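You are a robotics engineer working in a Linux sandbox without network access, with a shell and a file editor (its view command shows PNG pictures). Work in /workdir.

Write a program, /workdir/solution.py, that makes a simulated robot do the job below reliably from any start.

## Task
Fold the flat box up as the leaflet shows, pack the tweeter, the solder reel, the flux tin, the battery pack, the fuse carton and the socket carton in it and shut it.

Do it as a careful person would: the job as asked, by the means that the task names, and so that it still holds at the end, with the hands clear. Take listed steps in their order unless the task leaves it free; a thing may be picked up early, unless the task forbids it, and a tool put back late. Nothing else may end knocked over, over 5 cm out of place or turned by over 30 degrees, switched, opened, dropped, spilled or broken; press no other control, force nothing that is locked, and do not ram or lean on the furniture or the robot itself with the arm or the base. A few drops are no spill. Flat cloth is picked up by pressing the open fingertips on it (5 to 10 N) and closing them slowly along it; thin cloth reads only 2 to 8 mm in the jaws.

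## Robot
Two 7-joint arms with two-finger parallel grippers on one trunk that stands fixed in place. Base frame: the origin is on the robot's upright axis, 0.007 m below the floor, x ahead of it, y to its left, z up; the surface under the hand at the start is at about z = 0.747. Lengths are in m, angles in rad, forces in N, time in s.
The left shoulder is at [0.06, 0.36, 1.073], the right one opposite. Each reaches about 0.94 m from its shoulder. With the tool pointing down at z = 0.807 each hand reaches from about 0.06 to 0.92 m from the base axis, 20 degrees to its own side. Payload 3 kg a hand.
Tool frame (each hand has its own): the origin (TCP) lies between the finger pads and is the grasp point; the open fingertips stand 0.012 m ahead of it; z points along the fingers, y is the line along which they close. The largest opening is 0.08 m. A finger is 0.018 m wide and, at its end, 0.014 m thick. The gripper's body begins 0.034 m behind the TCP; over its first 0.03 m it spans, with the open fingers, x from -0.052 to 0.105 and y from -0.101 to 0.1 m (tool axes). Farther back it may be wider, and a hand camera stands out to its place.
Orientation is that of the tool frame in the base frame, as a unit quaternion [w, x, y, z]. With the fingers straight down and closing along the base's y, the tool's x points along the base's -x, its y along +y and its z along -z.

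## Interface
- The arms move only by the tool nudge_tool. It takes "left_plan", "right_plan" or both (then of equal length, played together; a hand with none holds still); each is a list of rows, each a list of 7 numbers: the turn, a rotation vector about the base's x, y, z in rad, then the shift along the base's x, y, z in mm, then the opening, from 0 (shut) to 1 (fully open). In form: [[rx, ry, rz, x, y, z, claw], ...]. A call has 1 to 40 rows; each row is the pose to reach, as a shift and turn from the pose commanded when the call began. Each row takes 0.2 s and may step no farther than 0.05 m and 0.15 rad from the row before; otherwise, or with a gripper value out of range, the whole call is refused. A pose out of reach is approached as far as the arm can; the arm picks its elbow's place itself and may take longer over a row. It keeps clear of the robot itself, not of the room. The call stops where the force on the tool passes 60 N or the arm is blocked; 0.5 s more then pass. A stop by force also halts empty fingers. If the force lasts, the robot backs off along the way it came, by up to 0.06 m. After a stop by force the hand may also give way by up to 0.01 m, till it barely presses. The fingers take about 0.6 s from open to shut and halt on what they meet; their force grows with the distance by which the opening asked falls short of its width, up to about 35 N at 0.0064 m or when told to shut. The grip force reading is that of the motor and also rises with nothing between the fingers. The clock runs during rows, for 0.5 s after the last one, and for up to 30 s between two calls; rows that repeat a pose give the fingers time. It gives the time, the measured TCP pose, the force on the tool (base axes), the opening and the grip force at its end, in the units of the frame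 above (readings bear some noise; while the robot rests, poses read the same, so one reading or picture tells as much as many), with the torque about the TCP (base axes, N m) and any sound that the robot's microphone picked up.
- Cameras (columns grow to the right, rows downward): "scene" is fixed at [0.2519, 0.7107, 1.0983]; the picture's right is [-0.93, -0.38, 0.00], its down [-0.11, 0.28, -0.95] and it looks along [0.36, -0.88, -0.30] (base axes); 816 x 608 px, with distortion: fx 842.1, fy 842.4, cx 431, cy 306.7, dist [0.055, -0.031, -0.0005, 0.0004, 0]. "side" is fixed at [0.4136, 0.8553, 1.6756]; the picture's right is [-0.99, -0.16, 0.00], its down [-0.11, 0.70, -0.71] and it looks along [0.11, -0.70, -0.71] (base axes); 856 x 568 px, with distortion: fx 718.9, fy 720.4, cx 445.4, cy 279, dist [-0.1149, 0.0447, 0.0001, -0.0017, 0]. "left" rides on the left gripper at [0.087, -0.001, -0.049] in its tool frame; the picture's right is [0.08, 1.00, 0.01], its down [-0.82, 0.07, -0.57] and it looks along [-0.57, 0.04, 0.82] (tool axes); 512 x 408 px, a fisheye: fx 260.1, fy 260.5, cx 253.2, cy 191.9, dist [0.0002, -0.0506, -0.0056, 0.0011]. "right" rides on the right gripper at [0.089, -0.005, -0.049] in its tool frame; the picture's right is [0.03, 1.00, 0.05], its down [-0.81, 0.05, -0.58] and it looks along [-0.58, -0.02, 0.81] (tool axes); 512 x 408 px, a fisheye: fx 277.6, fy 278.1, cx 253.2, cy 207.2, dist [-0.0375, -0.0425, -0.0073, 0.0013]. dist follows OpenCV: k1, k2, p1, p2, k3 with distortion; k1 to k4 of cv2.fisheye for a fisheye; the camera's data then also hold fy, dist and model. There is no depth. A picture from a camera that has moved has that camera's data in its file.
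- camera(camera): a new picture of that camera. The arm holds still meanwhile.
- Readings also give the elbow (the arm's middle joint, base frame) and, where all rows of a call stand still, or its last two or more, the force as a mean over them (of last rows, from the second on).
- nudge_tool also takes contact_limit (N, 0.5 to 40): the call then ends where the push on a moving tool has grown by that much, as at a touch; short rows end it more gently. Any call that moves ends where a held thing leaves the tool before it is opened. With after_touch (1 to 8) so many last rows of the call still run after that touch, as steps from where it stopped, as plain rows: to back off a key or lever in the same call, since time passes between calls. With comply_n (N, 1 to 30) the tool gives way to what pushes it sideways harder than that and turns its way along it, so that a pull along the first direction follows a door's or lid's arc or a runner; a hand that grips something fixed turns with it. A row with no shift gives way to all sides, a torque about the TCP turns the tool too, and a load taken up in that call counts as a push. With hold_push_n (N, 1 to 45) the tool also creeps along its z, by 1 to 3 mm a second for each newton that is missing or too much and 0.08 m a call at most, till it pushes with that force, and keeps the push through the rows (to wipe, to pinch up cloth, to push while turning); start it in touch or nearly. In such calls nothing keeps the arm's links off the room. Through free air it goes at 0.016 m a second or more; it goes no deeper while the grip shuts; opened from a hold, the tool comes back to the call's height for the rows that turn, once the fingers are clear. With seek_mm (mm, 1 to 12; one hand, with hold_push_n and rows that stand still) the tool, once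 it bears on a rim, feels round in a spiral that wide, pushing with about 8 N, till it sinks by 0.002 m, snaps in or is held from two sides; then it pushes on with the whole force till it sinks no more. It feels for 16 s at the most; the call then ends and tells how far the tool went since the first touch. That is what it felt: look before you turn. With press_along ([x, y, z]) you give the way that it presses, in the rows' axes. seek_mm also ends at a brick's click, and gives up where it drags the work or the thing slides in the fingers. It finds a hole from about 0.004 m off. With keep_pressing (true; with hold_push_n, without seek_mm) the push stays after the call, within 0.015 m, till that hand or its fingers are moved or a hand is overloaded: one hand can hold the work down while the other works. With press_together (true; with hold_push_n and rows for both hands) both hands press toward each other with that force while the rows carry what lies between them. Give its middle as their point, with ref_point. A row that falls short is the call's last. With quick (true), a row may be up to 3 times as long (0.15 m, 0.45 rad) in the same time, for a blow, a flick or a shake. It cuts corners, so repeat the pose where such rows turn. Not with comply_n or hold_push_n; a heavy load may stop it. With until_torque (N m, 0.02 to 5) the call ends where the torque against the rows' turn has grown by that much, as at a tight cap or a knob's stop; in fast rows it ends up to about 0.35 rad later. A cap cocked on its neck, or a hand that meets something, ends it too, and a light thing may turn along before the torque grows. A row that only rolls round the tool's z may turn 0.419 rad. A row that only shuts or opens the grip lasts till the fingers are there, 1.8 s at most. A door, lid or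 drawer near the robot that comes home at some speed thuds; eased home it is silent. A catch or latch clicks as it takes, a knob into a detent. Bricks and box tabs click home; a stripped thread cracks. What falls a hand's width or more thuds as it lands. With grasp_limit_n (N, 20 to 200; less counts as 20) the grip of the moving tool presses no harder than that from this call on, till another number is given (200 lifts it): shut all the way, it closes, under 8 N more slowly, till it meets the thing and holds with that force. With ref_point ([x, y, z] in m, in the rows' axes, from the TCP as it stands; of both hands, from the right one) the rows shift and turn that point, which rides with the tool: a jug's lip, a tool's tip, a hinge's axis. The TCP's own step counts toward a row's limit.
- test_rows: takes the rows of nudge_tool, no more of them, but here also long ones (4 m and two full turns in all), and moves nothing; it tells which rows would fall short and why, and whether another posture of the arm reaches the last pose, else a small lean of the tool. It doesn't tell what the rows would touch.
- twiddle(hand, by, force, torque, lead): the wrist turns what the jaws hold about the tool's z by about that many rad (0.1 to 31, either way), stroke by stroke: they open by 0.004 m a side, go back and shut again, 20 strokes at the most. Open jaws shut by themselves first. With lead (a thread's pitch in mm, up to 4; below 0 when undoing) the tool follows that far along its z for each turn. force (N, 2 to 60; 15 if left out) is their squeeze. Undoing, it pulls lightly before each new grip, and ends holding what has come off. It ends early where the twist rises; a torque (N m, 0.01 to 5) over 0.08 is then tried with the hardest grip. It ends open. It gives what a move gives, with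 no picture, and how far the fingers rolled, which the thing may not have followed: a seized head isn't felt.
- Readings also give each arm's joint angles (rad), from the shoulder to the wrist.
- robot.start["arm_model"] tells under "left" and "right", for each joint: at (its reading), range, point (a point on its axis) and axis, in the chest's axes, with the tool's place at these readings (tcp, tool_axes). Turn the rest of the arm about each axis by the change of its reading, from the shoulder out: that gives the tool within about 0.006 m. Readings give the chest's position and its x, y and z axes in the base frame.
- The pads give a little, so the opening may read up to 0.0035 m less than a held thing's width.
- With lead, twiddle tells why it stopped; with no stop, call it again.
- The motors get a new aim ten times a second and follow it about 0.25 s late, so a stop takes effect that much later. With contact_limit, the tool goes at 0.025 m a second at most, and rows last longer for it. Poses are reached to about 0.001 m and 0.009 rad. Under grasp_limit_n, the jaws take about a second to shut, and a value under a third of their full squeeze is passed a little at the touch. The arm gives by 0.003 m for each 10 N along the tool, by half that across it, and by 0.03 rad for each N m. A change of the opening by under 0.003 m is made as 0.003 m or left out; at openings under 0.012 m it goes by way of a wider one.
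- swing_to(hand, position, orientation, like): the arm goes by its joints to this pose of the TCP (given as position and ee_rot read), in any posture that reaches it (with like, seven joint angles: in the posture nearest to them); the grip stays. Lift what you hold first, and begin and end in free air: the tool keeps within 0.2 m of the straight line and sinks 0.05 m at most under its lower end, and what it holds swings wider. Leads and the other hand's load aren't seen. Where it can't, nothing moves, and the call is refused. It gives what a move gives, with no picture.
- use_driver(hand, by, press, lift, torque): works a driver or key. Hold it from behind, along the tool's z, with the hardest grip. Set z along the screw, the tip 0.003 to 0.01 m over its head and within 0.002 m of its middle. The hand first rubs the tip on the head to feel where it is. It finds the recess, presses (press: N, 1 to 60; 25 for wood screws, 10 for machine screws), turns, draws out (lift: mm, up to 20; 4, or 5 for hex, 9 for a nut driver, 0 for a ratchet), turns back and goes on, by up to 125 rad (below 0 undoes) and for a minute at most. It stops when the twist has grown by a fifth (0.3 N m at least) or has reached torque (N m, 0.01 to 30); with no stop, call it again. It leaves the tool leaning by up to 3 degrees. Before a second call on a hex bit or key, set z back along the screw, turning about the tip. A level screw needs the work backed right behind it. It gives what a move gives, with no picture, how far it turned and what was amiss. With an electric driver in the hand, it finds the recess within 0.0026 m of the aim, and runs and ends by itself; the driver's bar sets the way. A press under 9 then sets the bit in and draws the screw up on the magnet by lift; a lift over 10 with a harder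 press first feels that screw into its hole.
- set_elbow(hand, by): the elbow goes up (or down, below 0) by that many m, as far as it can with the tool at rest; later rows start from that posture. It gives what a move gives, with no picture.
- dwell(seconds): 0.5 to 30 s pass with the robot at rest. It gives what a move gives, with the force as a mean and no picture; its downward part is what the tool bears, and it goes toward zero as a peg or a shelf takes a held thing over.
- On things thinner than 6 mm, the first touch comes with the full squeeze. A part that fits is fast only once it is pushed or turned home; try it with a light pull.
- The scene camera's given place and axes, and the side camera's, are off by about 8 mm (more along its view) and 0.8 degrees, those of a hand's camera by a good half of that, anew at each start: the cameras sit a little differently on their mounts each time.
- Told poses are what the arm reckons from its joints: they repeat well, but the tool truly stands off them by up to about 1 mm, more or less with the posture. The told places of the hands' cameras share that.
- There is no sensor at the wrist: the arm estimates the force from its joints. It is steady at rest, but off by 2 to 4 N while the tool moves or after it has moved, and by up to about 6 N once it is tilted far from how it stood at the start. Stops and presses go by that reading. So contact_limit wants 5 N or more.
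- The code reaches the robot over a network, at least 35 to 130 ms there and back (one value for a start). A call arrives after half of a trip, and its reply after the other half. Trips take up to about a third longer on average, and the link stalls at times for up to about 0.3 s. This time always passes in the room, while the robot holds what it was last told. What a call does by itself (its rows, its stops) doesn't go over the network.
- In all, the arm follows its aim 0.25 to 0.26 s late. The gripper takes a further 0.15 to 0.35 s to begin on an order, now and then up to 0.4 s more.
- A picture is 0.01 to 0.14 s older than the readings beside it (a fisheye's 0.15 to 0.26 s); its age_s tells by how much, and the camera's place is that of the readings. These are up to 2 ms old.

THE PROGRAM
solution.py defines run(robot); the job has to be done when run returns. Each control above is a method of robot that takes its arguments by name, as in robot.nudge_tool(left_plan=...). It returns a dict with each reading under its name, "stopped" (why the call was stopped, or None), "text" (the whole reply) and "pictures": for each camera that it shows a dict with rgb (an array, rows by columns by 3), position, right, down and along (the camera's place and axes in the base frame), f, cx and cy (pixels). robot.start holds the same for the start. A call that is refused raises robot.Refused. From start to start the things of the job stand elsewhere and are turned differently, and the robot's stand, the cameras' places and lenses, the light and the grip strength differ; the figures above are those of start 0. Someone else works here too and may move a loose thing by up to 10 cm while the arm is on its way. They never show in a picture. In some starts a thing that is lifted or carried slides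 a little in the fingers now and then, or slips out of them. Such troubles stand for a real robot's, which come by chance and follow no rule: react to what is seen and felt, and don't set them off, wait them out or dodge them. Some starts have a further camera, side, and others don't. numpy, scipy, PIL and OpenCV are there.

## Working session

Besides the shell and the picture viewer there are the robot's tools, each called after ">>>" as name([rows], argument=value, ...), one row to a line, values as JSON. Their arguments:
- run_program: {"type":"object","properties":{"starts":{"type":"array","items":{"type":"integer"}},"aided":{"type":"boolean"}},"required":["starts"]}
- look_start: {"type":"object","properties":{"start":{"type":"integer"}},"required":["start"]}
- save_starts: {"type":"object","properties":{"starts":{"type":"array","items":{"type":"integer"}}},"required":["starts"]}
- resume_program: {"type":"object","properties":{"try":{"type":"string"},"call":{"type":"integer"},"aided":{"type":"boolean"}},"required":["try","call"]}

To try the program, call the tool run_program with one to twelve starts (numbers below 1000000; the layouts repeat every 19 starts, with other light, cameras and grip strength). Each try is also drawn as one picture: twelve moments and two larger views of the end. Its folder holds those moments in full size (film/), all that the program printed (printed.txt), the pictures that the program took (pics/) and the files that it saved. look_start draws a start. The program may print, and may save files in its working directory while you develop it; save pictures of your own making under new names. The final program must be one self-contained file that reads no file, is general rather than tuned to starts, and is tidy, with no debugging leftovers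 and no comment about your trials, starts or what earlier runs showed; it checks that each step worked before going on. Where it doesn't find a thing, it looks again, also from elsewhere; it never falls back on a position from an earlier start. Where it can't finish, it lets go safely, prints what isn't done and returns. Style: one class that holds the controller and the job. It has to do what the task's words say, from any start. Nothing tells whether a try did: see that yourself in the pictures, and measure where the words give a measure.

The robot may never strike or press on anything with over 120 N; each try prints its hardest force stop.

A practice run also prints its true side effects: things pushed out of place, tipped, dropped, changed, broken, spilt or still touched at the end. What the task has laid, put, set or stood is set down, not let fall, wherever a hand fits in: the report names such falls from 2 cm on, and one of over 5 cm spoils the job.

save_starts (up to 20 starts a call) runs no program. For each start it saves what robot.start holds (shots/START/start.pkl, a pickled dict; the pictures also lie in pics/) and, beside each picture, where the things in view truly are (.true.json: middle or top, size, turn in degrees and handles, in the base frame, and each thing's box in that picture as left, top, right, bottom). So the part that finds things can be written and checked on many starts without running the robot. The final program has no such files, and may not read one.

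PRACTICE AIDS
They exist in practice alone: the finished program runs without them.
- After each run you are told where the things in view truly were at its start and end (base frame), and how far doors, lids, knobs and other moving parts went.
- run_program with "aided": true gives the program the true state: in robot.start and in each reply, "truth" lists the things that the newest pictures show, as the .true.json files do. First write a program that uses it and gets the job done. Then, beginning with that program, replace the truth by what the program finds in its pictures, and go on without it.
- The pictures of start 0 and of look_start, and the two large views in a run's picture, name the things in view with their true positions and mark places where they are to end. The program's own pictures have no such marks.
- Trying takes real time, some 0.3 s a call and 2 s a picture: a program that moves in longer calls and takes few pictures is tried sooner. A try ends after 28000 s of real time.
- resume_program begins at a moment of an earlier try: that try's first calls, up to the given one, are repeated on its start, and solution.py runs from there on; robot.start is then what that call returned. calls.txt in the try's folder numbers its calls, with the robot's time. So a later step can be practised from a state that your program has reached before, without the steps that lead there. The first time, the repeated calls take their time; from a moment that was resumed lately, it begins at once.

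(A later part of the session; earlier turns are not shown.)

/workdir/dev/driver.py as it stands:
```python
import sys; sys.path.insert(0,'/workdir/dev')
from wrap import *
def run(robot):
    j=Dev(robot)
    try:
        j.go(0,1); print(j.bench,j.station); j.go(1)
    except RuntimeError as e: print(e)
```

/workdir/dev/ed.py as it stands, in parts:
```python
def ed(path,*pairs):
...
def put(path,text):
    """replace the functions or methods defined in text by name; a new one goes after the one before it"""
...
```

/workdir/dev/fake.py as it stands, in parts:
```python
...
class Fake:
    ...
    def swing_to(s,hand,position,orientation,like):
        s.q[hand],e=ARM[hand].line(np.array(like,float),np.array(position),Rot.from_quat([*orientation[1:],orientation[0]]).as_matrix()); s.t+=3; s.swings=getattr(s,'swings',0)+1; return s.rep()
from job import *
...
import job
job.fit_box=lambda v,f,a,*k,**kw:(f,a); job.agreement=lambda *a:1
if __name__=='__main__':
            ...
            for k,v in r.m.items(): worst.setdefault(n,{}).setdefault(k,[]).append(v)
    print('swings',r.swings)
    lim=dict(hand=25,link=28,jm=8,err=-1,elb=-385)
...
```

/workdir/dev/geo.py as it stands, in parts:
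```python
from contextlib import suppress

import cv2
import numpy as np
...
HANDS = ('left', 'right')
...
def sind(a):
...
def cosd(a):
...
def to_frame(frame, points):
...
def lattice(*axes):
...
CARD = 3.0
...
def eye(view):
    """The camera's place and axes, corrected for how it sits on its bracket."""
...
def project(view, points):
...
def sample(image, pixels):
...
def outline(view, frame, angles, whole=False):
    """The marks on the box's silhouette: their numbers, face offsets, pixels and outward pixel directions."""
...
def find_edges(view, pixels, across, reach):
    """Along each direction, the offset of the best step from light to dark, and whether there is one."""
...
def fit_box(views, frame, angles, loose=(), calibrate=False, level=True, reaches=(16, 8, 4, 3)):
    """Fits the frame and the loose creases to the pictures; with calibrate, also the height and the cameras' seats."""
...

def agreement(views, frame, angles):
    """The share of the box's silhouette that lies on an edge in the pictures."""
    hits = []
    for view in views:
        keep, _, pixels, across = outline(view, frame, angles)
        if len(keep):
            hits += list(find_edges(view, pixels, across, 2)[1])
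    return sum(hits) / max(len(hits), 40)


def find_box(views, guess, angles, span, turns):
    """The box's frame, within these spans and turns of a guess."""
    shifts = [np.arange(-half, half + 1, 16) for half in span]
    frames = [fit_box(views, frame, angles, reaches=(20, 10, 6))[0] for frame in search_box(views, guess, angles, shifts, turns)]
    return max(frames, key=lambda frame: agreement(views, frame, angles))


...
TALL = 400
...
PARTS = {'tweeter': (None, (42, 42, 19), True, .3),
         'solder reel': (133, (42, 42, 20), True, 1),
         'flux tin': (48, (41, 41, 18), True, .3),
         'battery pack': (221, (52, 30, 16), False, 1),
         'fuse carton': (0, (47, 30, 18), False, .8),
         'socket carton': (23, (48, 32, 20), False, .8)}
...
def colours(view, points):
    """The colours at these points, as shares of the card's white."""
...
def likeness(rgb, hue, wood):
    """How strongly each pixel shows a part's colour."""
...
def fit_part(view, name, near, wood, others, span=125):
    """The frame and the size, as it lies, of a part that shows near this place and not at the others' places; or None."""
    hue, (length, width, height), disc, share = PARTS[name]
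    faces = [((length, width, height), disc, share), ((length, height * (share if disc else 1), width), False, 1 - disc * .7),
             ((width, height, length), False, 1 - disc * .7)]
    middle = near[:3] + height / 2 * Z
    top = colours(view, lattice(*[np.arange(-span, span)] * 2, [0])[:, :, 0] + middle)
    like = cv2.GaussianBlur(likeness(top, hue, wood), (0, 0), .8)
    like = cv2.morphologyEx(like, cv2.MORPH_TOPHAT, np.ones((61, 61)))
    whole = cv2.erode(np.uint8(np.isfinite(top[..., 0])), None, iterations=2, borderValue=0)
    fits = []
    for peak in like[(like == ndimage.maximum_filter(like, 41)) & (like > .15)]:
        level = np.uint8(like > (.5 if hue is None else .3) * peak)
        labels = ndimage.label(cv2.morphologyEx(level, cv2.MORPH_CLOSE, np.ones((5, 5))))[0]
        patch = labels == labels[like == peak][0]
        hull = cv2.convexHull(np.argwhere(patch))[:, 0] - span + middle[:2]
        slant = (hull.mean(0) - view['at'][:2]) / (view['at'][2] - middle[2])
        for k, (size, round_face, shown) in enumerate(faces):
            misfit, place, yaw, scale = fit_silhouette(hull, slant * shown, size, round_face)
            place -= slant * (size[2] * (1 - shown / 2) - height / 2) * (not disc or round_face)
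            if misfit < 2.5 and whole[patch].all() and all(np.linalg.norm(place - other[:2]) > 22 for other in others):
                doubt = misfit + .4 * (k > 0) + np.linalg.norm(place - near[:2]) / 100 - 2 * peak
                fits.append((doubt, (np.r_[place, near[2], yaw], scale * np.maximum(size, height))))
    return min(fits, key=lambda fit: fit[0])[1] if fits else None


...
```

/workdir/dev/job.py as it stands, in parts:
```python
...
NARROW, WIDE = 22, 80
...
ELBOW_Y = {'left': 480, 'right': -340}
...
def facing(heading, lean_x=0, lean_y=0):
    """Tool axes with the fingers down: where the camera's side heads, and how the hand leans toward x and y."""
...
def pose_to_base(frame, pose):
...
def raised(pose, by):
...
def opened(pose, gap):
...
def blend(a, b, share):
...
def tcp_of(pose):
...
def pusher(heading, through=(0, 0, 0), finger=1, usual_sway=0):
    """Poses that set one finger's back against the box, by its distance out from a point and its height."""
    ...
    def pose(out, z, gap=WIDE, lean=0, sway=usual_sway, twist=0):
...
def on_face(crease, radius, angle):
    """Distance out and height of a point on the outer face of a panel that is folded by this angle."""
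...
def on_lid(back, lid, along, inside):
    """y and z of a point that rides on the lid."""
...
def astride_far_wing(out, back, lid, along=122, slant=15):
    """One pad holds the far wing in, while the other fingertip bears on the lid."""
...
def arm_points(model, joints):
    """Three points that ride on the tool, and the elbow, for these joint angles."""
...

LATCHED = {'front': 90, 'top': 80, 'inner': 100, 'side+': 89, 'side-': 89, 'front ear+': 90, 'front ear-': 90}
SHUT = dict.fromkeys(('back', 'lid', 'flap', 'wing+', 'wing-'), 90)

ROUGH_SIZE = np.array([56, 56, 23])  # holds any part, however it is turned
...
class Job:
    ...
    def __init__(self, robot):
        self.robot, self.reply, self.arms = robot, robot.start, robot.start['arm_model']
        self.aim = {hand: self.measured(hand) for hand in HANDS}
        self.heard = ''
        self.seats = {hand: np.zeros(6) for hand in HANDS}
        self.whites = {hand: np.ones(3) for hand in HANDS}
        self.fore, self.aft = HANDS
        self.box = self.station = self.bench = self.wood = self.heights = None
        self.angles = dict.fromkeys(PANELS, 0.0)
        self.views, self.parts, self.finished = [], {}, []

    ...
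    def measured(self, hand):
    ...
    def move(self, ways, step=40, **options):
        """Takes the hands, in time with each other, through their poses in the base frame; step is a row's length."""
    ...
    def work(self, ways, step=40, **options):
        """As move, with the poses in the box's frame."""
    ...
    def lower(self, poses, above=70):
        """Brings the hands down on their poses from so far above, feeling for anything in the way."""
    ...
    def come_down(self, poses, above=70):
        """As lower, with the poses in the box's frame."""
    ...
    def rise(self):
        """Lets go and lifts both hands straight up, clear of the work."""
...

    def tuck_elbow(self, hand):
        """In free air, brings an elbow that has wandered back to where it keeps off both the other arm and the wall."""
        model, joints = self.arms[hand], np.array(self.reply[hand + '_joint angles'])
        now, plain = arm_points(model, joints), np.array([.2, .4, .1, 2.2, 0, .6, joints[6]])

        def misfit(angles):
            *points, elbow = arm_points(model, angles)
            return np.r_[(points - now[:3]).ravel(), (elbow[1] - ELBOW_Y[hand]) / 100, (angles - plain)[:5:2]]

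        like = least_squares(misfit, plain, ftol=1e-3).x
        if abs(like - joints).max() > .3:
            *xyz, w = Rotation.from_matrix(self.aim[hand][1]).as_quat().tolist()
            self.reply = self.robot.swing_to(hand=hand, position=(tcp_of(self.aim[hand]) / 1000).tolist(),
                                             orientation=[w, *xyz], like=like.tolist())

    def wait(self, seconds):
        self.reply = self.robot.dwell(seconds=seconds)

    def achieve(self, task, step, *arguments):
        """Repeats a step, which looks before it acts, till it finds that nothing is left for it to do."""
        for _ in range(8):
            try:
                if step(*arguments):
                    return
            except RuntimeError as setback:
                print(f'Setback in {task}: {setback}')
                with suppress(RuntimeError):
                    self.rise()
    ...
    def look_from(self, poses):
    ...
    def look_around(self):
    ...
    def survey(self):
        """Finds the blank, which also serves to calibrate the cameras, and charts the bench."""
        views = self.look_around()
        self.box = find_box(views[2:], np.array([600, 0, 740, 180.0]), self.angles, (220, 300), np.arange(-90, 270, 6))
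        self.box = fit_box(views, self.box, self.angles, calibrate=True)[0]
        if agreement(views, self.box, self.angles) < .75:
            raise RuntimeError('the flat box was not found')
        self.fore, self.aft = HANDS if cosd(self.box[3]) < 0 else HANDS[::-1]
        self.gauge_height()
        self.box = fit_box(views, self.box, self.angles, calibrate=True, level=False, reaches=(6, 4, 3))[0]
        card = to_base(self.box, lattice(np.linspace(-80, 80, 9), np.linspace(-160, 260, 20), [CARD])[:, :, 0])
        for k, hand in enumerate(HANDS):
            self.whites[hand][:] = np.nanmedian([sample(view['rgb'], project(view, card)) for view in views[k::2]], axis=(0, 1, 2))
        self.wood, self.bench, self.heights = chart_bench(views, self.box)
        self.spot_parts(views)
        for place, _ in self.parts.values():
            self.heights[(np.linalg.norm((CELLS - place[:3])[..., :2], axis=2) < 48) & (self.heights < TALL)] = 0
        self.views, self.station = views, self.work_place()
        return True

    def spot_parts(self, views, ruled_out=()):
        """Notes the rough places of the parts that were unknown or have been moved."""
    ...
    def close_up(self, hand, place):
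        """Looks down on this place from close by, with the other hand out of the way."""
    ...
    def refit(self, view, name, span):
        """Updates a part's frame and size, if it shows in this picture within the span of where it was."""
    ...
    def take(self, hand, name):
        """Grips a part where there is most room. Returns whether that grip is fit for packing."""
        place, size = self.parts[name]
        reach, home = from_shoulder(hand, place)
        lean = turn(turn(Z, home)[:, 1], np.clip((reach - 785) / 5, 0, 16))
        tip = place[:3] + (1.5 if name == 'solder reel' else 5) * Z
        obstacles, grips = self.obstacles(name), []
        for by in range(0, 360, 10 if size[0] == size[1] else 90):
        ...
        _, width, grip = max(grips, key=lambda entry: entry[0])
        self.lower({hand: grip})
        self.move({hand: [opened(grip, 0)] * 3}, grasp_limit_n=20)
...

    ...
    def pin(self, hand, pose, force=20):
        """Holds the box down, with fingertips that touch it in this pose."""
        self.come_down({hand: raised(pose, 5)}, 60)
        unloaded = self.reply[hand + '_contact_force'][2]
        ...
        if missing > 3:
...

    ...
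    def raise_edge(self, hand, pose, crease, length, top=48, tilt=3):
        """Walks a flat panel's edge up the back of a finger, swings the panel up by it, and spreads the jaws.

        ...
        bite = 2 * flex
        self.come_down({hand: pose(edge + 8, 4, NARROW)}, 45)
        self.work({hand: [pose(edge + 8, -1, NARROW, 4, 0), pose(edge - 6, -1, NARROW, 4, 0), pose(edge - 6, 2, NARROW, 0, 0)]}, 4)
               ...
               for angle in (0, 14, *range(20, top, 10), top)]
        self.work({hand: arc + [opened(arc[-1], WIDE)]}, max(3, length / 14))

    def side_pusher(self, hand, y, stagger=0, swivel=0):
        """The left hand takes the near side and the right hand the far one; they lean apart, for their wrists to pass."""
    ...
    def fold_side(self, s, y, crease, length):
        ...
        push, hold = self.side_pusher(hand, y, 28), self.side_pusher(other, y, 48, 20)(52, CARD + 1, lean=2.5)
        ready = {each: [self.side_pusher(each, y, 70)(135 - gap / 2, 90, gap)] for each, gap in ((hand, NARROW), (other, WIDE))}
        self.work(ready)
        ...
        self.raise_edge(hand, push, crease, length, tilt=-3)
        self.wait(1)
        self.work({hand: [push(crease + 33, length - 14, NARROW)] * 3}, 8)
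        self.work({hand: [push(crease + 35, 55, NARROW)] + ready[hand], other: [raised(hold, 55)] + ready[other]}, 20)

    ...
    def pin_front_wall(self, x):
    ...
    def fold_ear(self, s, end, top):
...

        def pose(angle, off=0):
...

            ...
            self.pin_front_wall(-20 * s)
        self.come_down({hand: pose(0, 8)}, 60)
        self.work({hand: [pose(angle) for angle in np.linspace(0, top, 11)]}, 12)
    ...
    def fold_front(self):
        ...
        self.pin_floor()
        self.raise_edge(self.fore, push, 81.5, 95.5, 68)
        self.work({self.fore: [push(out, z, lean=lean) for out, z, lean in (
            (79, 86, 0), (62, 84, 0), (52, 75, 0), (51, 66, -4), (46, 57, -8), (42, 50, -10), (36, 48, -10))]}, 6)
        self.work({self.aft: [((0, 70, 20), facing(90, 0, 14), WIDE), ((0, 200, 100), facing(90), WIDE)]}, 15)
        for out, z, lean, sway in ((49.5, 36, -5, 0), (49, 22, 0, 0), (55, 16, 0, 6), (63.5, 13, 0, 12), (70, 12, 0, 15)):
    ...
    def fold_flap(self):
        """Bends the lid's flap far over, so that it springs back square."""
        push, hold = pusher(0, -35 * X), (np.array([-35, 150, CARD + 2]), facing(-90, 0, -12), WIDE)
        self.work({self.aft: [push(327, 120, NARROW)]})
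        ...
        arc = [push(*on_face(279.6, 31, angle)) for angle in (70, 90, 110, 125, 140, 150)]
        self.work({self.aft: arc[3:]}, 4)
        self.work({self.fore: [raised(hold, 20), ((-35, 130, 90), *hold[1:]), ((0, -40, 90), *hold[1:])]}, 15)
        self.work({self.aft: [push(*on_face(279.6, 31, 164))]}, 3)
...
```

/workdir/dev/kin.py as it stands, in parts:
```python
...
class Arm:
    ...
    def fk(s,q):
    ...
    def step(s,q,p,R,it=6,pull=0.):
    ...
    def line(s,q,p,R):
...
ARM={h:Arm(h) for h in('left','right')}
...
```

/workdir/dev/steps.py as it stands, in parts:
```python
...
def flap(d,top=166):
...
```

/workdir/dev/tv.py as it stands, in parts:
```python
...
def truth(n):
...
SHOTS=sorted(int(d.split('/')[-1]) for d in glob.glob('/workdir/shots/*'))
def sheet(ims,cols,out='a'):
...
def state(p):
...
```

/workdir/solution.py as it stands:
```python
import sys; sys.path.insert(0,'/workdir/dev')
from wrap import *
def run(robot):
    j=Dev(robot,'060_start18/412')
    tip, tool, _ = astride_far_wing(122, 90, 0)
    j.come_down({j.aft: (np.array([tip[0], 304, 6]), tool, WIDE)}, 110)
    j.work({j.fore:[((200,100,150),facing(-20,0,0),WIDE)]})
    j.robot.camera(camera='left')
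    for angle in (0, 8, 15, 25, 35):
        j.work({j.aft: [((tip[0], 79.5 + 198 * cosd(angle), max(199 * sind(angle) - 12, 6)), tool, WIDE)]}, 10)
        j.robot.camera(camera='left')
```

View /workdir/dev/a.png

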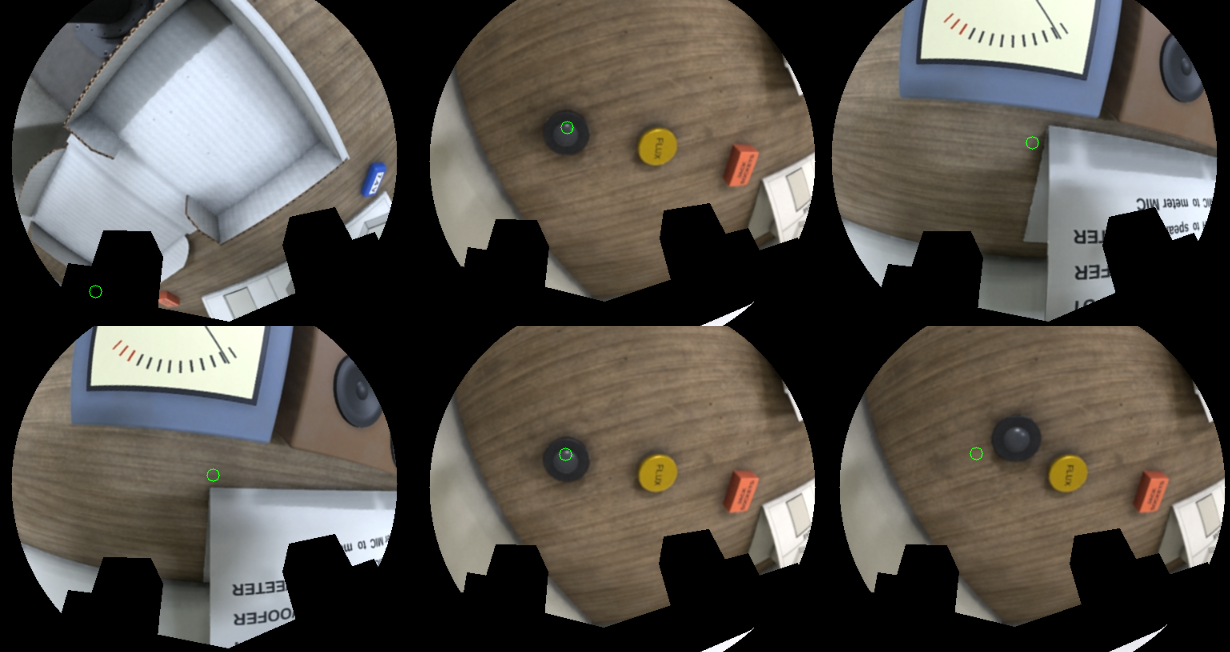

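```bash
cd /workdir/dev; cd ../runs/060_start6; ls c*.pkl | sed 's/c//;s/.pkl//' | sort -n | awk '$1>700' | while read n; do rm c$n.pkl; done; ls [0-9]*.pkl | sed 's/.pkl//' | awk '$1>700' | while read n; do rm $n.pkl; done; ls pics | wc -l; du -sh ..; df -h /workdir | tail -1; cd ../../dev; cat > evp.py <<'E'
from tv import *
import re
def cases(pat):
    for f in sorted(sum([glob.glob(f'/workdir/runs/{p}/c*.pkl') for p in pat],[])):
        D=state(f); v=D['views'][0]; at,ax=eye(v); c=at+ax[:,2]*(D['box'][2]-at[2])/ax[2,2]
        for name in PARTS:
            t=D['T'].get(name)
            if not t: continue
            p=np.array(t['centre'])*1000
            if np.linalg.norm((p-c*.8-at*.2)[:2])>95 or not np.isfinite(sample(v['grey'],project(v,p+lattice([-20,20],[-20,20],[0])[:,:,0]))).all(): continue
            yield f[14:-4],D,v,name,t,p
if __name__=='__main__':
    S={}
    for f,D,v,name,t,p in cases(sys.argv[1:]):
        others=[np.array(u['centre'])*1000 for k,u in D['T'].items() if k in PARTS and k!=name]
        inbox=(abs(to_frame(D['box'],p)[:2])<[96,81]).all()
        r=fit_part(v,name,np.r_[p[:2]+[8,-6],D['box'][2]],D['wood'],others,135)
        e=None if r is None else np.r_[np.linalg.norm(r[0][:2]-p[:2]),r[1][1]-1000*min(t['size'][:2]),0 if PARTS[name][2] else (r[0][3]-t['yaw']+90)%180-90]
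        S.setdefault((name,bool(inbox)),[]).append((f,e))
    for k,v in sorted(S.items()):
        E=np.array([e for f,e in v if e is not None and e[0]<5]).reshape(-1,3)
        print(k,len(v),E.mean(0),abs(E).max(0,initial=0),[(f,e if e is None else e.round()) for f,e in v if e is None or e[0]>=4 or abs(e[1])>6 or abs(e[2])>10][:4],sum(e is None for f,e in v))
E
python evp.py '05*' '06*'; python -c "
from tv import *
print([np.round(np.array(truth(n)['tweeter']['size'])*1000).astype(int)[1:].tolist() for n in SHOTS if 'tweeter' in truth(n)])"
```

```text
3166
1.7G	..
/dev/vda        252G  3.4G   78G   5% /
('battery pack', False) 8 [ 2.2 -2.3  0.4] [4.  3.1 2. ] [('060_start13/c70', array([ 4., -2.,  1.]))] 0
('battery pack', True) 4 [ 2.  -2.4  1.5] [3.8 3.7 2. ] [] 0
('flux tin', False) 19 [1.7 1.2 0. ] [2.7 2.2 0. ] [] 0
('flux tin', True) 4 [2.3 1.1 0. ] [2.9 1.1 0. ] [] 0
('fuse carton', False) 13 [ 2.5 -1.3 -0.7] [4.1 2.1 3. ] [('057_start1/c38', array([ 4., -2., -2.]))] 0
('fuse carton', True) 2 [1.9 0.2 2. ] [2.9 0.8 3. ] [] 0
('socket carton', False) 12 [2.4 0.6 0.2] [4.7 0.9 2. ] [('060_start18/c30', array([5., 1., 0.])), ('060_start18/c379', array([5., 1., 2.]))] 0
('socket carton', True) 2 [3.7 0.1 1. ] [3.7 0.1 1. ] [('060_start18/c396', array([ 7., -2.,  1.]))] 0
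('solder reel', False) 13 [ 3.  -1.4  0. ] [4.6 2.5 0. ] [('059_start18/c27', array([ 5., -1.,  0.])), ('060_start18/c27', array([ 5., -1.,  0.])), ('060_start18/c295', array([ 4., -1.,  0.]))] 0
('solder reel', True) 5 [4.  0.1 0. ] [4.8 0.6 0. ] [('060_start18/c309', array([ 6., -0.,  0.])), ('060_start18/c330', array([ 8., -2.,  0.])), ('060_start18/c351', array([5., 0., 0.])), ('060_start18/c396', array([ 5., -1.,  0.]))] 0
('tweeter', False) 21 [2.2 3.  0. ] [4.6 5.3 0. ] [('057_start1/c55', array([5., 1., 0.])), ('060_start13/c179', array([4., 5., 0.])), ('060_start13/c86', array([5., 5., 0.])), ('060_start6/c424', None)] 1
('tweeter', True) 8 [1.9 0.1 0. ] [3.  0.2 0. ] [('060_start18/c396', array([ 90., -17.,   0.])), ('060_start6/c492', array([125., -27.,   0.])), ('060_start6/c548', None), ('060_start6/c629', None)] 3
[[40, 22], [39, 20], [43, 22], [40, 22], [41, 20], [39, 21], [44, 22], [42, 22], [44, 23], [45, 21], [43, 20], [45, 20], [42, 22], [39, 22], [42, 21], [43, 20], [40, 23], [41, 21], [39, 21], [40, 22], [39, 20], [43, 22], [39, 22], [40, 22], [40, 22], [44, 22], [42, 22], [39, 21], [39, 21], [45, 20], [39, 21], [42, 22], [42, 22], [42, 21], [44, 22], [43, 20], [42, 21], [39, 21], [43, 20]]
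```

```bash
cd /workdir/dev; rm -r ../runs/060_start6/pics; python - <<'E'
from tv import *
ims=[]
for f in('060_start18/c396','060_start6/c492','060_start6/c548','060_start6/c424'):
    D=state(f); v=D['views'][0]; p=np.array(D['T']['tweeter']['centre'])*1000
    top=colours(v,lattice(*[np.arange(-100,100)]*2,[0])[:,:,0]+p); like=cv2.GaussianBlur(likeness(top,None,D['wood']),(0,0),.8)
    ims+=[top*255,like*400,cv2.morphologyEx(like,cv2.MORPH_TOPHAT,np.ones((61,61)))*400]; print(f,to_frame(D['box'],p),D['wood'].round(2).tolist(),D['parts']['tweeter'][0]-np.r_[p,0])
sheet(ims,6)
E
./L 060_start6 476 492
```

```text
060_start18/c396 [47.9 39.  13.8] [0.47999998927116394, 0.4099999964237213, 0.38999998569488525] [  1.5  -0.5 -13.8 266. ]
060_start6/c492 [51.  40.8 14. ] [0.6000000238418579, 0.5199999809265137, 0.4399999976158142] [  1.    0.7 -14.  180. ]
060_start6/c548 [51.  40.8 14. ] [0.6000000238418579, 0.5199999809265137, 0.4399999976158142] [  5.   5. -14. 180.]
060_start6/c424 [-130.1  521.1   11. ] [0.6000000238418579, 0.5199999809265137, 0.4399999976158142] [  2.3  -1.  -11.   90. ]
476 close_up:330 l[16 -302 250] f[0 -0 2] r[-150 496 130] f[1 -0 2] b[0 -0 1] y0
482 take:377 r[-121 481 5] f[2 -1 1] g42 b[0 -0 1] y0
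483 carry:391 r[-121 482 100] f[2 0 -0] g42 b[0 -0 1] y0
484 carry:392 r[50 40 99] f[1 1 -0] g42 b[0 -0 1] y0
487 carry:400 r[50 40 33] f[1 -1 1] g54 b[0 -0 1] y0
488 carry:401 r[50 40 98] f[1 -0 0] g54 b[0 -0 1] y0
489 close_up:330 l[16 -302 130] f[-0 0 1] r[-37 380 250] f[2 -1 1] g78 b[0 -0 1] y0
```

View /workdir/dev/a.png

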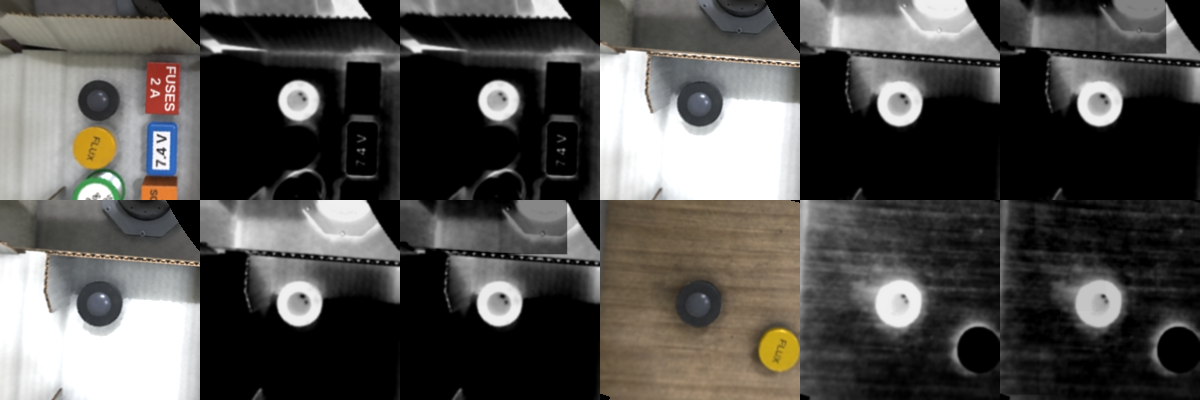

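```bash
cd /workdir/dev
python - <<'E'
from ed import *
ed('geo.py','''    for peak in like[(like == ndimage.maximum_filter(like, 41)) & (like > .15)]:
        level = np.uint8(like > (.5 if hue is None else .3) * peak)
        labels = ndimage.label(cv2.morphologyEx(level, cv2.MORPH_CLOSE, np.ones((5, 5))))[0]
        patch = labels == labels[like == peak][0]
''','''    peaks, count = ndimage.label((like == ndimage.maximum_filter(like, 41)) & (like > .15))
    for number, cut in product(range(1, count + 1), (.6, .8) if hue is None else (.3,)):
        peak = like[peaks == number][0]
        labels = ndimage.label(cv2.morphologyEx(np.uint8(like > cut * peak), cv2.MORPH_CLOSE, np.ones((5, 5))))[0]
        patch = labels == labels[peaks == number][0]
''',"from contextlib import suppress\n","from contextlib import suppress\nfrom itertools import product\n")
put('geo.py','''
def agreement(views, frame, angles):
    """The share of the box's silhouette that lies on an edge in the pictures; a short one counts for less."""
    hits = []
    for view in views:
        keep, _, pixels, across = outline(view, frame, angles)
        if len(keep):
            hits += list(find_edges(view, pixels, across, 2)[1])
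    return sum(hits) / max(len(hits), 40)
''')
ed('job.py','''LATCHED = {'front': 90, 'top': 80, 'inner': 100, 'side+': 89, 'side-': 89, 'front ear+': 90, 'front ear-': 90}
SHUT = dict.fromkeys(('back', 'lid', 'flap', 'wing+', 'wing-'), 90)
''','''# the angles between which creases come to rest
UPRIGHT = dict.fromkeys(('side+', 'side-'), (68, 100))
LATCHED = {**dict.fromkeys(('front', 'side+', 'side-', 'front ear+', 'front ear-'), (70, 110)), 'top': (55, 105), 'inner': (75, 125)}
SHUT = dict.fromkeys(('back', 'lid', 'flap', 'wing+', 'wing-'), (70, 110))
''')
put('job.py','''
    def tuck_elbow(self, hand):
        """In free air, brings an elbow back to where it keeps off the other arm and the wall; in stages, lest the hand stray."""
        def misfit(angles):
            *points, elbow = arm_points(self.arms[hand], angles)
            return np.r_[(points - held).ravel(), (elbow[1] - ELBOW_Y[hand]) / 100, (angles - plain)[:5:2]]

        joints = np.array(self.reply[hand + '_joint angles'])
        held, plain = arm_points(self.arms[hand], joints)[:3], np.array([.2, .4, .1, 2.2, 0, .6, joints[6]])
        goal = least_squares(misfit, plain, ftol=1e-3).x
        *xyz, w = Rotation.from_matrix(self.aim[hand][1]).as_quat().tolist()
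        for like in np.linspace(joints, goal, round(abs(goal - joints).max() / .6) + 1)[1:]:
            self.reply = self.robot.swing_to(hand=hand, position=(tcp_of(self.aim[hand]) / 1000).tolist(),
                                             orientation=[w, *xyz], like=like.tolist())

    def achieve(self, task, step, *arguments):
        """Repeats a step, which looks before it acts, till it finds that nothing is left for it to do."""
        for _ in range(7):
            try:
                if step(*arguments):
                    return
            except (RuntimeError, self.robot.Refused) as setback:
                print(f'Setback in {task}: {setback}')
                with suppress(RuntimeError):
                    self.rise()
        raise TimeoutError(f'{task} failed')
''')
put('job.py','''
    def inspect(self):
        """Looks at the box from both ends, for its place and for how far the fold at hand has got."""
        self.views = views = self.views or self.look_from(
            {self.fore: pose_to_base(self.box, ((20, -140, 220), facing(-60), WIDE)),
             self.aft: pose_to_base(self.box, ((-45, 240, 240), facing(95), WIDE))})
        shapes = [{**self.angles, **{name: (1 - share) * self.angles[name] + share * np.mean(span) for name, span in self.at_hand.items()}}
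                  for share in ((0, .5, .8, 1) if self.at_hand else (0,))]
        loose = list({*self.at_hand, *['lid'] * bool(self.angles['lid'])})
        for search in (False, True):
            frames = [find_box(views, self.box, shape, (128, 128), np.arange(-48, 49, 6)) if search else self.box for shape in shapes]
            frame, angles = max((fit_box(views, *guess, loose) for guess in zip(frames, shapes)), key=lambda fit: support(views, *fit).sum())
            if agreement(views, frame, angles) > (.5 if search else .75):
                self.box, self.angles = frame, angles
                return
        raise RuntimeError('the box was not found')

    def sight(self, name):
        """Finds a part exactly, and its neighbours: where it was, else in the box, else anywhere. Returns the hand that is over it."""
        ruled_out = []
        for _ in range(7):
            if name not in self.parts and len(ruled_out) == 1:
                self.parts[name] = self.box, ROUGH_SIZE
            if name not in self.parts:
                self.spot_parts(self.look_around(), ruled_out)
            if name in self.parts:
                place = self.parts[name][0]
                hand = HANDS[int(place[1] < 0)]
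                view = self.close_up(hand, place)
                if not self.refit(view, name, 135):
                    ruled_out.append(self.parts.pop(name)[0])
                elif np.linalg.norm(self.parts[name][0][:2] - place[:2]) < 25:
                    for other, (at, _) in self.parts.items():
                        if other != name and np.linalg.norm(at[:2] - place[:2]) < 110:
                            self.refit(view, other, 55)
                    return hand
        raise RuntimeError(f'the {name} was not found')

    def carry(self, hand, name, goal):
        """Takes the held part just over what lies between and sets it down, or back where it was if the goal is taken."""
        obstacles = self.obstacles(name)
        obstacles = obstacles[obstacles[:, 2] < self.box[2] + TALL]
        for end in (goal, self.aim[hand]):
            way = [blend(self.aim[hand], end, share) for share in np.linspace(0, 1, int(np.linalg.norm(end[0] - self.aim[hand][0]) / 25) + 2)]
            apart = np.linalg.norm(obstacles[:, :2] - [[tip[:2]] for tip, _, _ in way], axis=2)
            levels = np.max(obstacles[:, 2] - .5 * np.maximum(apart - 55, 0), axis=1, initial=self.box[2] + 12) + 23
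            way = [raised(pose, level - pose[0][2]) for pose, level in zip(way, levels)]
            try:
                self.move({hand: way[:1]}, 15)
                self.move({hand: way[1:]})
                self.lower({hand: end}, 28)
                break
            except RuntimeError as stop:
                print(f'Carrying the {name}: {stop}')
                if 'left the tool' in str(stop) or np.linalg.norm(self.aim[hand][0] - end[0]) < 10:
                    break
        self.parts[name] = np.r_[self.aim[hand][0][:2], self.box[2], 180], ROUGH_SIZE
        free = opened(self.aim[hand], self.measured(hand)[2] + 12)
        self.move({hand: [free] * 3 + [raised(free, 25)]}, 7, grasp_limit_n=200)
        self.move({hand: [raised(free, 90)]}, 20)

    def crease(self, spans, fold, *arguments):
        """Makes a fold, till its creases are seen to rest within these spans."""
        self.inspect()
        if self.at_hand and all(low < self.angles[name] < high for name, (low, high) in spans.items()):
            self.at_hand = {}
            return True
        if (abs(self.box - self.station) > [25, 40, 9, 9]).any():
            self.achieve('moving the box within reach', self.slide_box)
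        self.at_hand = spans
        fold(*arguments)

    def set_sides(self):
        """Bends both side walls far over, so that they spring back upright."""
        push = {hand: self.side_pusher(hand, 0) for hand in HANDS}
        self.come_down({hand: pose(139, 25, NARROW) for hand, pose in push.items()})
        self.work({hand: [pose(120, 26, NARROW), pose(88, 26)] for hand, pose in push.items()}, 5)
        self.work({hand: [pose(*on_face(96.5, 36, angle), lean=-6) for angle in (135, 144, 153)] for hand, pose in push.items()}, 5)
        self.wait(4)
        self.work({hand: [pose(76, 52, lean=-6), pose(90, 95)] for hand, pose in push.items()}, 10)

    def fold_back(self):
        """Raises the back wall by the lid."""
        corner = pusher(0, -112 * X)

        def by_wing(out, z, gap=WIDE, lean=0, sway=0, twist=0):
            return corner(out, z, np.interp(z, (25, 70), (gap, WIDE)), lean, sway + 6 * min(z / 110, 1), twist - 17 * max(1 - z / 130, 0))

        self.pin_front_wall(0)
        self.raise_edge(self.aft, by_wing, 81.5, 186.5, 30)
        self.work({self.aft: [by_wing(77.5 + 185 * cosd(angle), 187 * sind(angle) - 25) for angle in (42, 54, 65, 75, 85)]}, 12)
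        over = [corner(*on_lid(back, lid, along, -CARD / 2), lean=lean, sway=6) for back, lid, along, lean in (
            (30, 15, 140, 0), (45, 15, 135, 0), (60, 28, 125, 0), (68, 32, 118, 0), (76, 34, 110, -5), (84, 36, 105, -10), (90, 41, 105, -10))]
        self.work({self.aft: over[3:]}, 10)
        self.work({self.aft: over[-2::-1] + [corner(260, 150), corner(260, 240)]}, 20)
        self.rise()

    def lay_out_lid(self):
        """Lays the lid on the bench again, for its wings and flap."""
        push = pusher(0, -45 * X)
        arc = [push(radius * cosd(angle) - 25.5, CARD + radius * sind(angle)) for angle, radius in (
            (80, 212), (65, 208), (50, 200), (35, 192), (20, 190), (8, 190), (2, 190))]
        self.work({self.aft: [push(10, 255)]})
        self.pin_front_wall(0)
        self.work({self.aft: arc}, 20)
        self.work({self.aft: [push(164.5, 1)]}, 4)
        self.wait(4)
        self.work({self.aft: arc[-2:2:-1]}, 20)
        self.rise()

    def raise_lid(self):
        """Swings the lid up by its end, and then by its face, till the back wall stands."""
        tip, tool, _ = astride_far_wing(122, 90, 0)
        self.come_down({self.aft: (np.array([tip[0], 304, 4]), tool, WIDE)}, 110)
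        self.pin_front_wall(0)
        self.work({self.aft: [((tip[0], 79.5 + 198 * cosd(angle), max(199 * sind(angle) - min(15 + angle / 2, 38), 4)), tool, WIDE)
                              for angle in (0, 8, 15, 25, 35, 50, 65, 80)]}, 10)
        self.work({self.aft: [astride_far_wing(122, *bend) for bend in ((62, 28), (72, 32, 118), (80, 38, 110), (88, 42, 85))]}, 10)
        self.wait(4)
        self.work({self.aft: [astride_far_wing(122, 78, 37, 112), astride_far_wing(122, 68, 32)]}, 20)

    def steps(self):
        return [('finding the box', self.survey),
                ('moving the box within reach', self.slide_box),
                ('folding the near side', self.crease, {'side+': (33, 70)}, self.fold_side, 1, 0, 96.5, 45.5),
                ('folding the far side', self.crease, {'side-': (33, 70)}, self.fold_side, -1, 0, 96.5, 45.5),
                ('setting the sides upright', self.crease, UPRIGHT, self.set_sides),
                ('folding the near front ear', self.crease, {'front ear+': (60, 100)}, self.fold_ear, 1, -1, 138),
                ('folding the far front ear', self.crease, {'front ear-': (60, 100)}, self.fold_ear, -1, -1, 138),
                ('locking the front wall', self.crease, LATCHED, self.fold_front),
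                ('folding the near back ear', self.crease, {'back ear+': (70, 114)}, self.fold_ear, 1, 1, 157),
                ('folding the far back ear', self.crease, {'back ear-': (70, 114)}, self.fold_ear, -1, 1, 157),
                ('raising the back wall', self.crease, {'back': (18, 62), 'lid': (0, 38)}, self.fold_back),
                ('laying out the lid', self.crease, {'back': (-10, 16), 'lid': (-6, 22)}, self.lay_out_lid),
                ('folding the near wing', self.crease, {'wing+': (40, 72)}, self.fold_side, 1, 220, 92, 38),
                ('folding the far wing', self.crease, {'wing-': (40, 72)}, self.fold_side, -1, 220, 92, 38),
                ('folding the flap', self.crease, {'flap': (74, 114)}, self.fold_flap),
                ('packing the parts', self.pack),
                ('moving the box back', self.move_back),
                ('shutting the lid', self.crease, SHUT, self.shut)]
''')
ed('job.py',"self.views, self.parts, self.finished = [], {}, []","self.views, self.parts, self.at_hand = [], {}, {}",
"self.work({hand: arc + [opened(arc[-1], WIDE)]}, max(3, length / 14))","self.work({hand: arc}, max(3, length / 14))",
"up the back of a finger, swings the panel up by it, and spreads the jaws.","up the back of a finger, and swings the panel up by it.",
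"        self.wait(1)\n        self.work({hand: [push(crease + 33","        self.move({hand: [opened(self.aim[hand], WIDE)] * 6})\n        self.work({hand: [push(crease + 33",
"np.array([-35, 150, CARD + 2])","np.array([-10, 150, CARD + 2])","((-35, 130, 90), *hold[1:])","((-10, 120, 90), *hold[1:])",
"self.work({self.aft: arc[3:]}, 4)","self.work({self.aft: arc[2:]}, 4)",
'''        self.raise_edge(self.fore, push, 81.5, 95.5, 68)
        self.work({self.fore: [push(out, z, lean=lean) for out, z, lean in (
            (79, 86, 0), (62, 84, 0), (52, 75, 0), (51, 66, -4), (46, 57, -8), (42, 50, -10), (36, 48, -10))]}, 6)
''','''        if self.angles['front'] < 25:
            self.raise_edge(self.fore, push, 81.5, 95.5, 68)
            way = [(79, 86, 0), (62, 84, 0), (52, 75, 0), (51, 66, -4)]
        else:
            self.come_down({self.fore: push(135, 56)})
            way = [(75, 60, 0), (58, 60, -4)]
        self.work({self.fore: [push(out, z, lean=lean) for out, z, lean in way + [(46, 57, -8), (42, 50, -10), (36, 48, -10)]]}, 6)
''')
cut('geo.py','agreement')
ed('geo.py','def find_box(','''def support(views, frame, angles):
    """For each mark on the box's silhouette, 1 where it lies on an edge in its picture, else -1."""
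    hits = []
    for view in views:
        keep, _, pixels, across = outline(view, frame, angles)
        if len(keep):
            hits += list(find_edges(view, pixels, across, 2)[1])
    return np.where(hits, 1, -1)


def agreement(views, frame, angles):
    marks = support(views, frame, angles)
    return np.sum(marks > 0) / max(len(marks), 40)


def find_box(''')
ed('fake.py',"job.agreement=lambda *a:1","job.agreement=lambda *a:1; job.support=lambda *a:np.ones(1)",
"        s.q[hand],e=ARM[hand].line(","        q0=s.q[hand]; s.q[hand],e=ARM[hand].line(","s.t+=3; s.swings","s.dev=max(getattr(s,'dev',0),1000*np.linalg.norm(ARM[hand].fk((q0+s.q[hand])/2)[0]-position)); s.t+=3; s.swings","print('swings',r.swings)","print('swings',r.swings,r.dev)")
E
grep -n "^    def \|^def " job.py | awk '{print $3}' | cut -d'(' -f1 | tr '\n' ' '; python evp.py '05*' '06*' | grep tweeter;  python fake.py "[(511,-80,6),(520,30,180),(431,30,176)]"; cp driver.py ../solution.py
```

```text
lean_x=0, pose): by): gap): b): b,  through= pose radius, lid, back, back, pose): joints): points): size): frame, __init__ measured move work lower come_down rise tuck_elbow wait achieve look_from look_around gauge_height survey spot_parts inspect close_up refit sight take carry clear_away obstacles clutter work_place in_the_way set_aside slide_box move_back pin crease raise_edge side_pusher fold_side set_sides pin_floor pin_front_wall fold_ear fold_front squeeze fold_back lay_out_lid fold_flap stowed stow pack raise_lid shut steps ('tweeter', False) 21 [ 1.5 -0.7  0. ] [4.1 2.6 0. ] [('057_start1/c55', array([ 4., -1.,  0.]))] 0
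('tweeter', True) 8 [ 1.7 -0.5  0. ] [3.  1.2 0. ] [] 0
swings 70 132.44704983623123
he near side link=[25, 32, 38]@raise_edge:536 jm=[27, 15, 5]@fold_side:548
the far side link=[26, 42, 48]@raise_edge:531 jm=[27, 17, 4]@fold_side:548
ides upright
ar front ear link=[79, 41, 18]@fold_ear:587 jm=[13, 15, 4]@lower:198
ar front ear
e front wall
ear back ear link=[23, 90, 90]@fold_ear:587
far back ear link=[67, 78, 8]@fold_ear:587
he back wall
 out the lid
he near wing jm=[0, 33, 20]@fold_side:555
the far wing link=[38, 16, 26]@raise_edge:531 jm=[2, 33, 20]@fold_side:555
ing the flap link=[39, 27, 39]@fold_flap:663
ting the lid link=[32, 27, 33]@look_from:42 jm=[10, 16, 6]@shut:714
```

```bash
cd /workdir/dev; python - <<'E'
from ed import *
ed('fake.py',"s.dev=max(getattr(s,'dev',0),1000*np.linalg.norm(ARM[hand].fk((q0+s.q[hand])/2)[0]-position)); s.t+=3","d=1000*(ARM[hand].fk((q0+s.q[hand])/2)[0]-position); s.dev=max(getattr(s,'dev',0),np.linalg.norm(d)); (np.linalg.norm(d)>22 and print(hand,round(position[2]*1000-752),d.round(),np.degrees(q0).round().astype(int).tolist(),np.degrees(s.q[hand]).round().astype(int).tolist())); s.t+=3")
E
python fake.py "[(520,30,180),(511,-80,6)]" | grep "^left\|^right\|swings"
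```

```text
left 220 [-12.   3. -30.] [-77, 19, 101, 138, -25, 49, -18] [-51, -13, 74, 138, 17, 47, -49]
left 220 [-12.   3. -30.] [-77, 19, 101, 138, -25, 49, -18] [-51, -13, 74, 138, 17, 47, -49]
left 220 [-10.   4. -29.] [-81, 14, 105, 138, -19, 47, -23] [-51, -13, 74, 138, 17, 46, -49]
left 115 [ -8.   5. -21.] [20, 17, 7, 133, 24, 27, -85] [-27, 26, 50, 133, -15, 25, -58]
left 115 [ -8.   6. -21.] [21, 14, 7, 136, 26, 25, -86] [-29, 24, 52, 137, -14, 23, -58]
left 115 [ -7.   6. -21.] [21, 14, 7, 136, 26, 25, -86] [-29, 24, 52, 137, -14, 23, -58]
left 90 [-20.   3. -19.] [11, 31, 41, 129, -33, 20, -13] [-12, 53, 65, 124, -69, 39, 8]
left 220 [-10.   4. -39.] [-84, 12, 108, 138, -15, 46, -25] [-12, -4, 35, 139, 4, 45, -39]
left 90 [-20.   3. -19.] [11, 31, 41, 129, -33, 20, -13] [-12, 53, 65, 124, -69, 39, 8]
left 220 [-11.   5. -42.] [-82, 13, 106, 138, -18, 47, -24] [-12, -4, 35, 139, 4, 45, -39]
left 220 [ -9.   4. -38.] [-86, 11, 110, 139, -14, 46, -26] [-11, -4, 35, 139, 4, 45, -39]
left 115 [ -8.   4. -21.] [17, 19, 9, 129, 22, 28, -84] [-26, 29, 49, 129, -17, 27, -57]
left 240 [ -6.   2. -27.] [-69, 13, 93, 131, -17, 51, -54] [-16, -1, 38, 132, 1, 49, -67]
left 240 [ -7.   2. -32.] [-68, 16, 93, 131, -20, 51, -52] [-16, -1, 39, 132, 1, 49, -67]
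left 95 [-19.   4. -19.] [9, 26, 42, 135, -35, 17, -4] [-15, 48, 66, 131, -71, 36, 18]
left 240 [ -7.   2. -32.] [-68, 15, 93, 131, -20, 51, -52] [-16, -1, 39, 132, 1, 49, -67]
left 240 [-12.  -1. -36.] [-67, 25, 92, 130, -31, 55, -44] [-31, -1, 54, 132, 1, 49, -67]
left 240 [-12.  -1. -36.] [-67, 25, 92, 130, -31, 55, -44] [-31, -1, 54, 132, 1, 49, -67]
left 240 [ -9.   0. -31.] [-67, 20, 92, 131, -25, 53, -48] [-30, -1, 52, 132, 1, 49, -67]
left 240 [ -8.   1. -28.] [-68, 18, 93, 131, -23, 52, -50] [-29, -1, 52, 132, 1, 49, -67]
left 84 [-15.  -1. -25.] [18, 33, 10, 112, 6, 30, -63] [-17, 45, 46, 110, -38, 37, -35]
left 240 [ -9.   0. -32.] [-67, 21, 92, 131, -27, 53, -47] [-30, -1, 53, 132, 1, 49, -67]
swings 65 37.51052526586127
```

```bash
cd /workdir/dev; python - <<'E'
from ed import *
ed('job.py',"round(abs(goal - joints).max() / .6) + 1)[1:]","int(abs(goal - joints).max() / .45 + 1.35))[1:]")
put('job.py','''
    def lower(self, poses):
        """Lowers the hands to their poses, feeling for anything in the way."""
        self.move({hand: [raised(pose, 28)] for hand, pose in poses.items()}, 11)
        self.move({hand: [pose] for hand, pose in poses.items()}, 5, contact_limit=12)

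    def hover(self, poses):
        """Brings the hands over their poses, clear of the work."""
        self.move({hand: [raised(pose, self.box[2] + 115 - pose[0][2])] for hand, pose in poses.items()})
        for hand in poses:
            self.tuck_elbow(hand)

    def come_down(self, poses):
        """Brings the hands from above to these poses in the box's frame."""
        poses = {hand: pose_to_base(self.box, pose) for hand, pose in poses.items()}
        self.hover(poses)
        self.lower(poses)
''')
ed('job.py',"self.lower({hand: grip})","self.hover({hand: grip})\n        self.lower({hand: grip})","self.lower({hand: end}, 28)","self.lower({hand: end})",
"raised(pose, 5)}, 60)","raised(pose, 5)})","4, NARROW)}, 45)","4, NARROW)})","pose(0, 8)}, 60)","pose(0, 8)})","tool, WIDE)}, 110)","tool, WIDE)})",
"(135 - gap / 2, 90, gap)","(135 - gap / 2, 115, gap)")
E
python fake.py "[(431,30,176),(511,-80,6)]" | grep "^left\|^right\|swings"
```

```text
left 220 [-12.   8. -38.] [-20, 10, 53, 131, 164, -33, -200] [-15, 9, 48, 131, 164, -33, -199]
left 220 [-15.   9. -50.] [-15, 9, 48, 131, 164, -33, -199] [-19, 6, 52, 138, 164, -22, -199]
left 220 [104. -28.  30.] [-19, 6, 52, 138, 164, -22, -199] [-26, -26, 55, 151, 29, 49, -58]
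left 220 [ -46.   22. -101.] [-95, 28, 122, 150, -32, 50, -13] [-26, -26, 55, 151, 28, 49, -57]
left 220 [ -53.   21. -101.] [-88, 35, 115, 149, -40, 54, -7] [-27, -27, 56, 151, 29, 49, -58]
left 220 [ -54.   20. -102.] [-87, 36, 114, 149, -41, 55, -6] [-26, -26, 55, 151, 28, 49, -57]
left 220 [ -53.   21. -101.] [-88, 35, 115, 149, -40, 54, -7] [-27, -27, 56, 151, 29, 49, -58]
left 240 [ -5.   2. -25.] [-70, 12, 93, 132, -15, 50, -55] [-16, -1, 39, 132, 1, 49, -67]
left 115 [-13.  -1. -26.] [18, 29, 10, 112, 7, 34, -63] [-18, 41, 48, 111, -34, 39, -37]
swings 56 29.282365200437056
```

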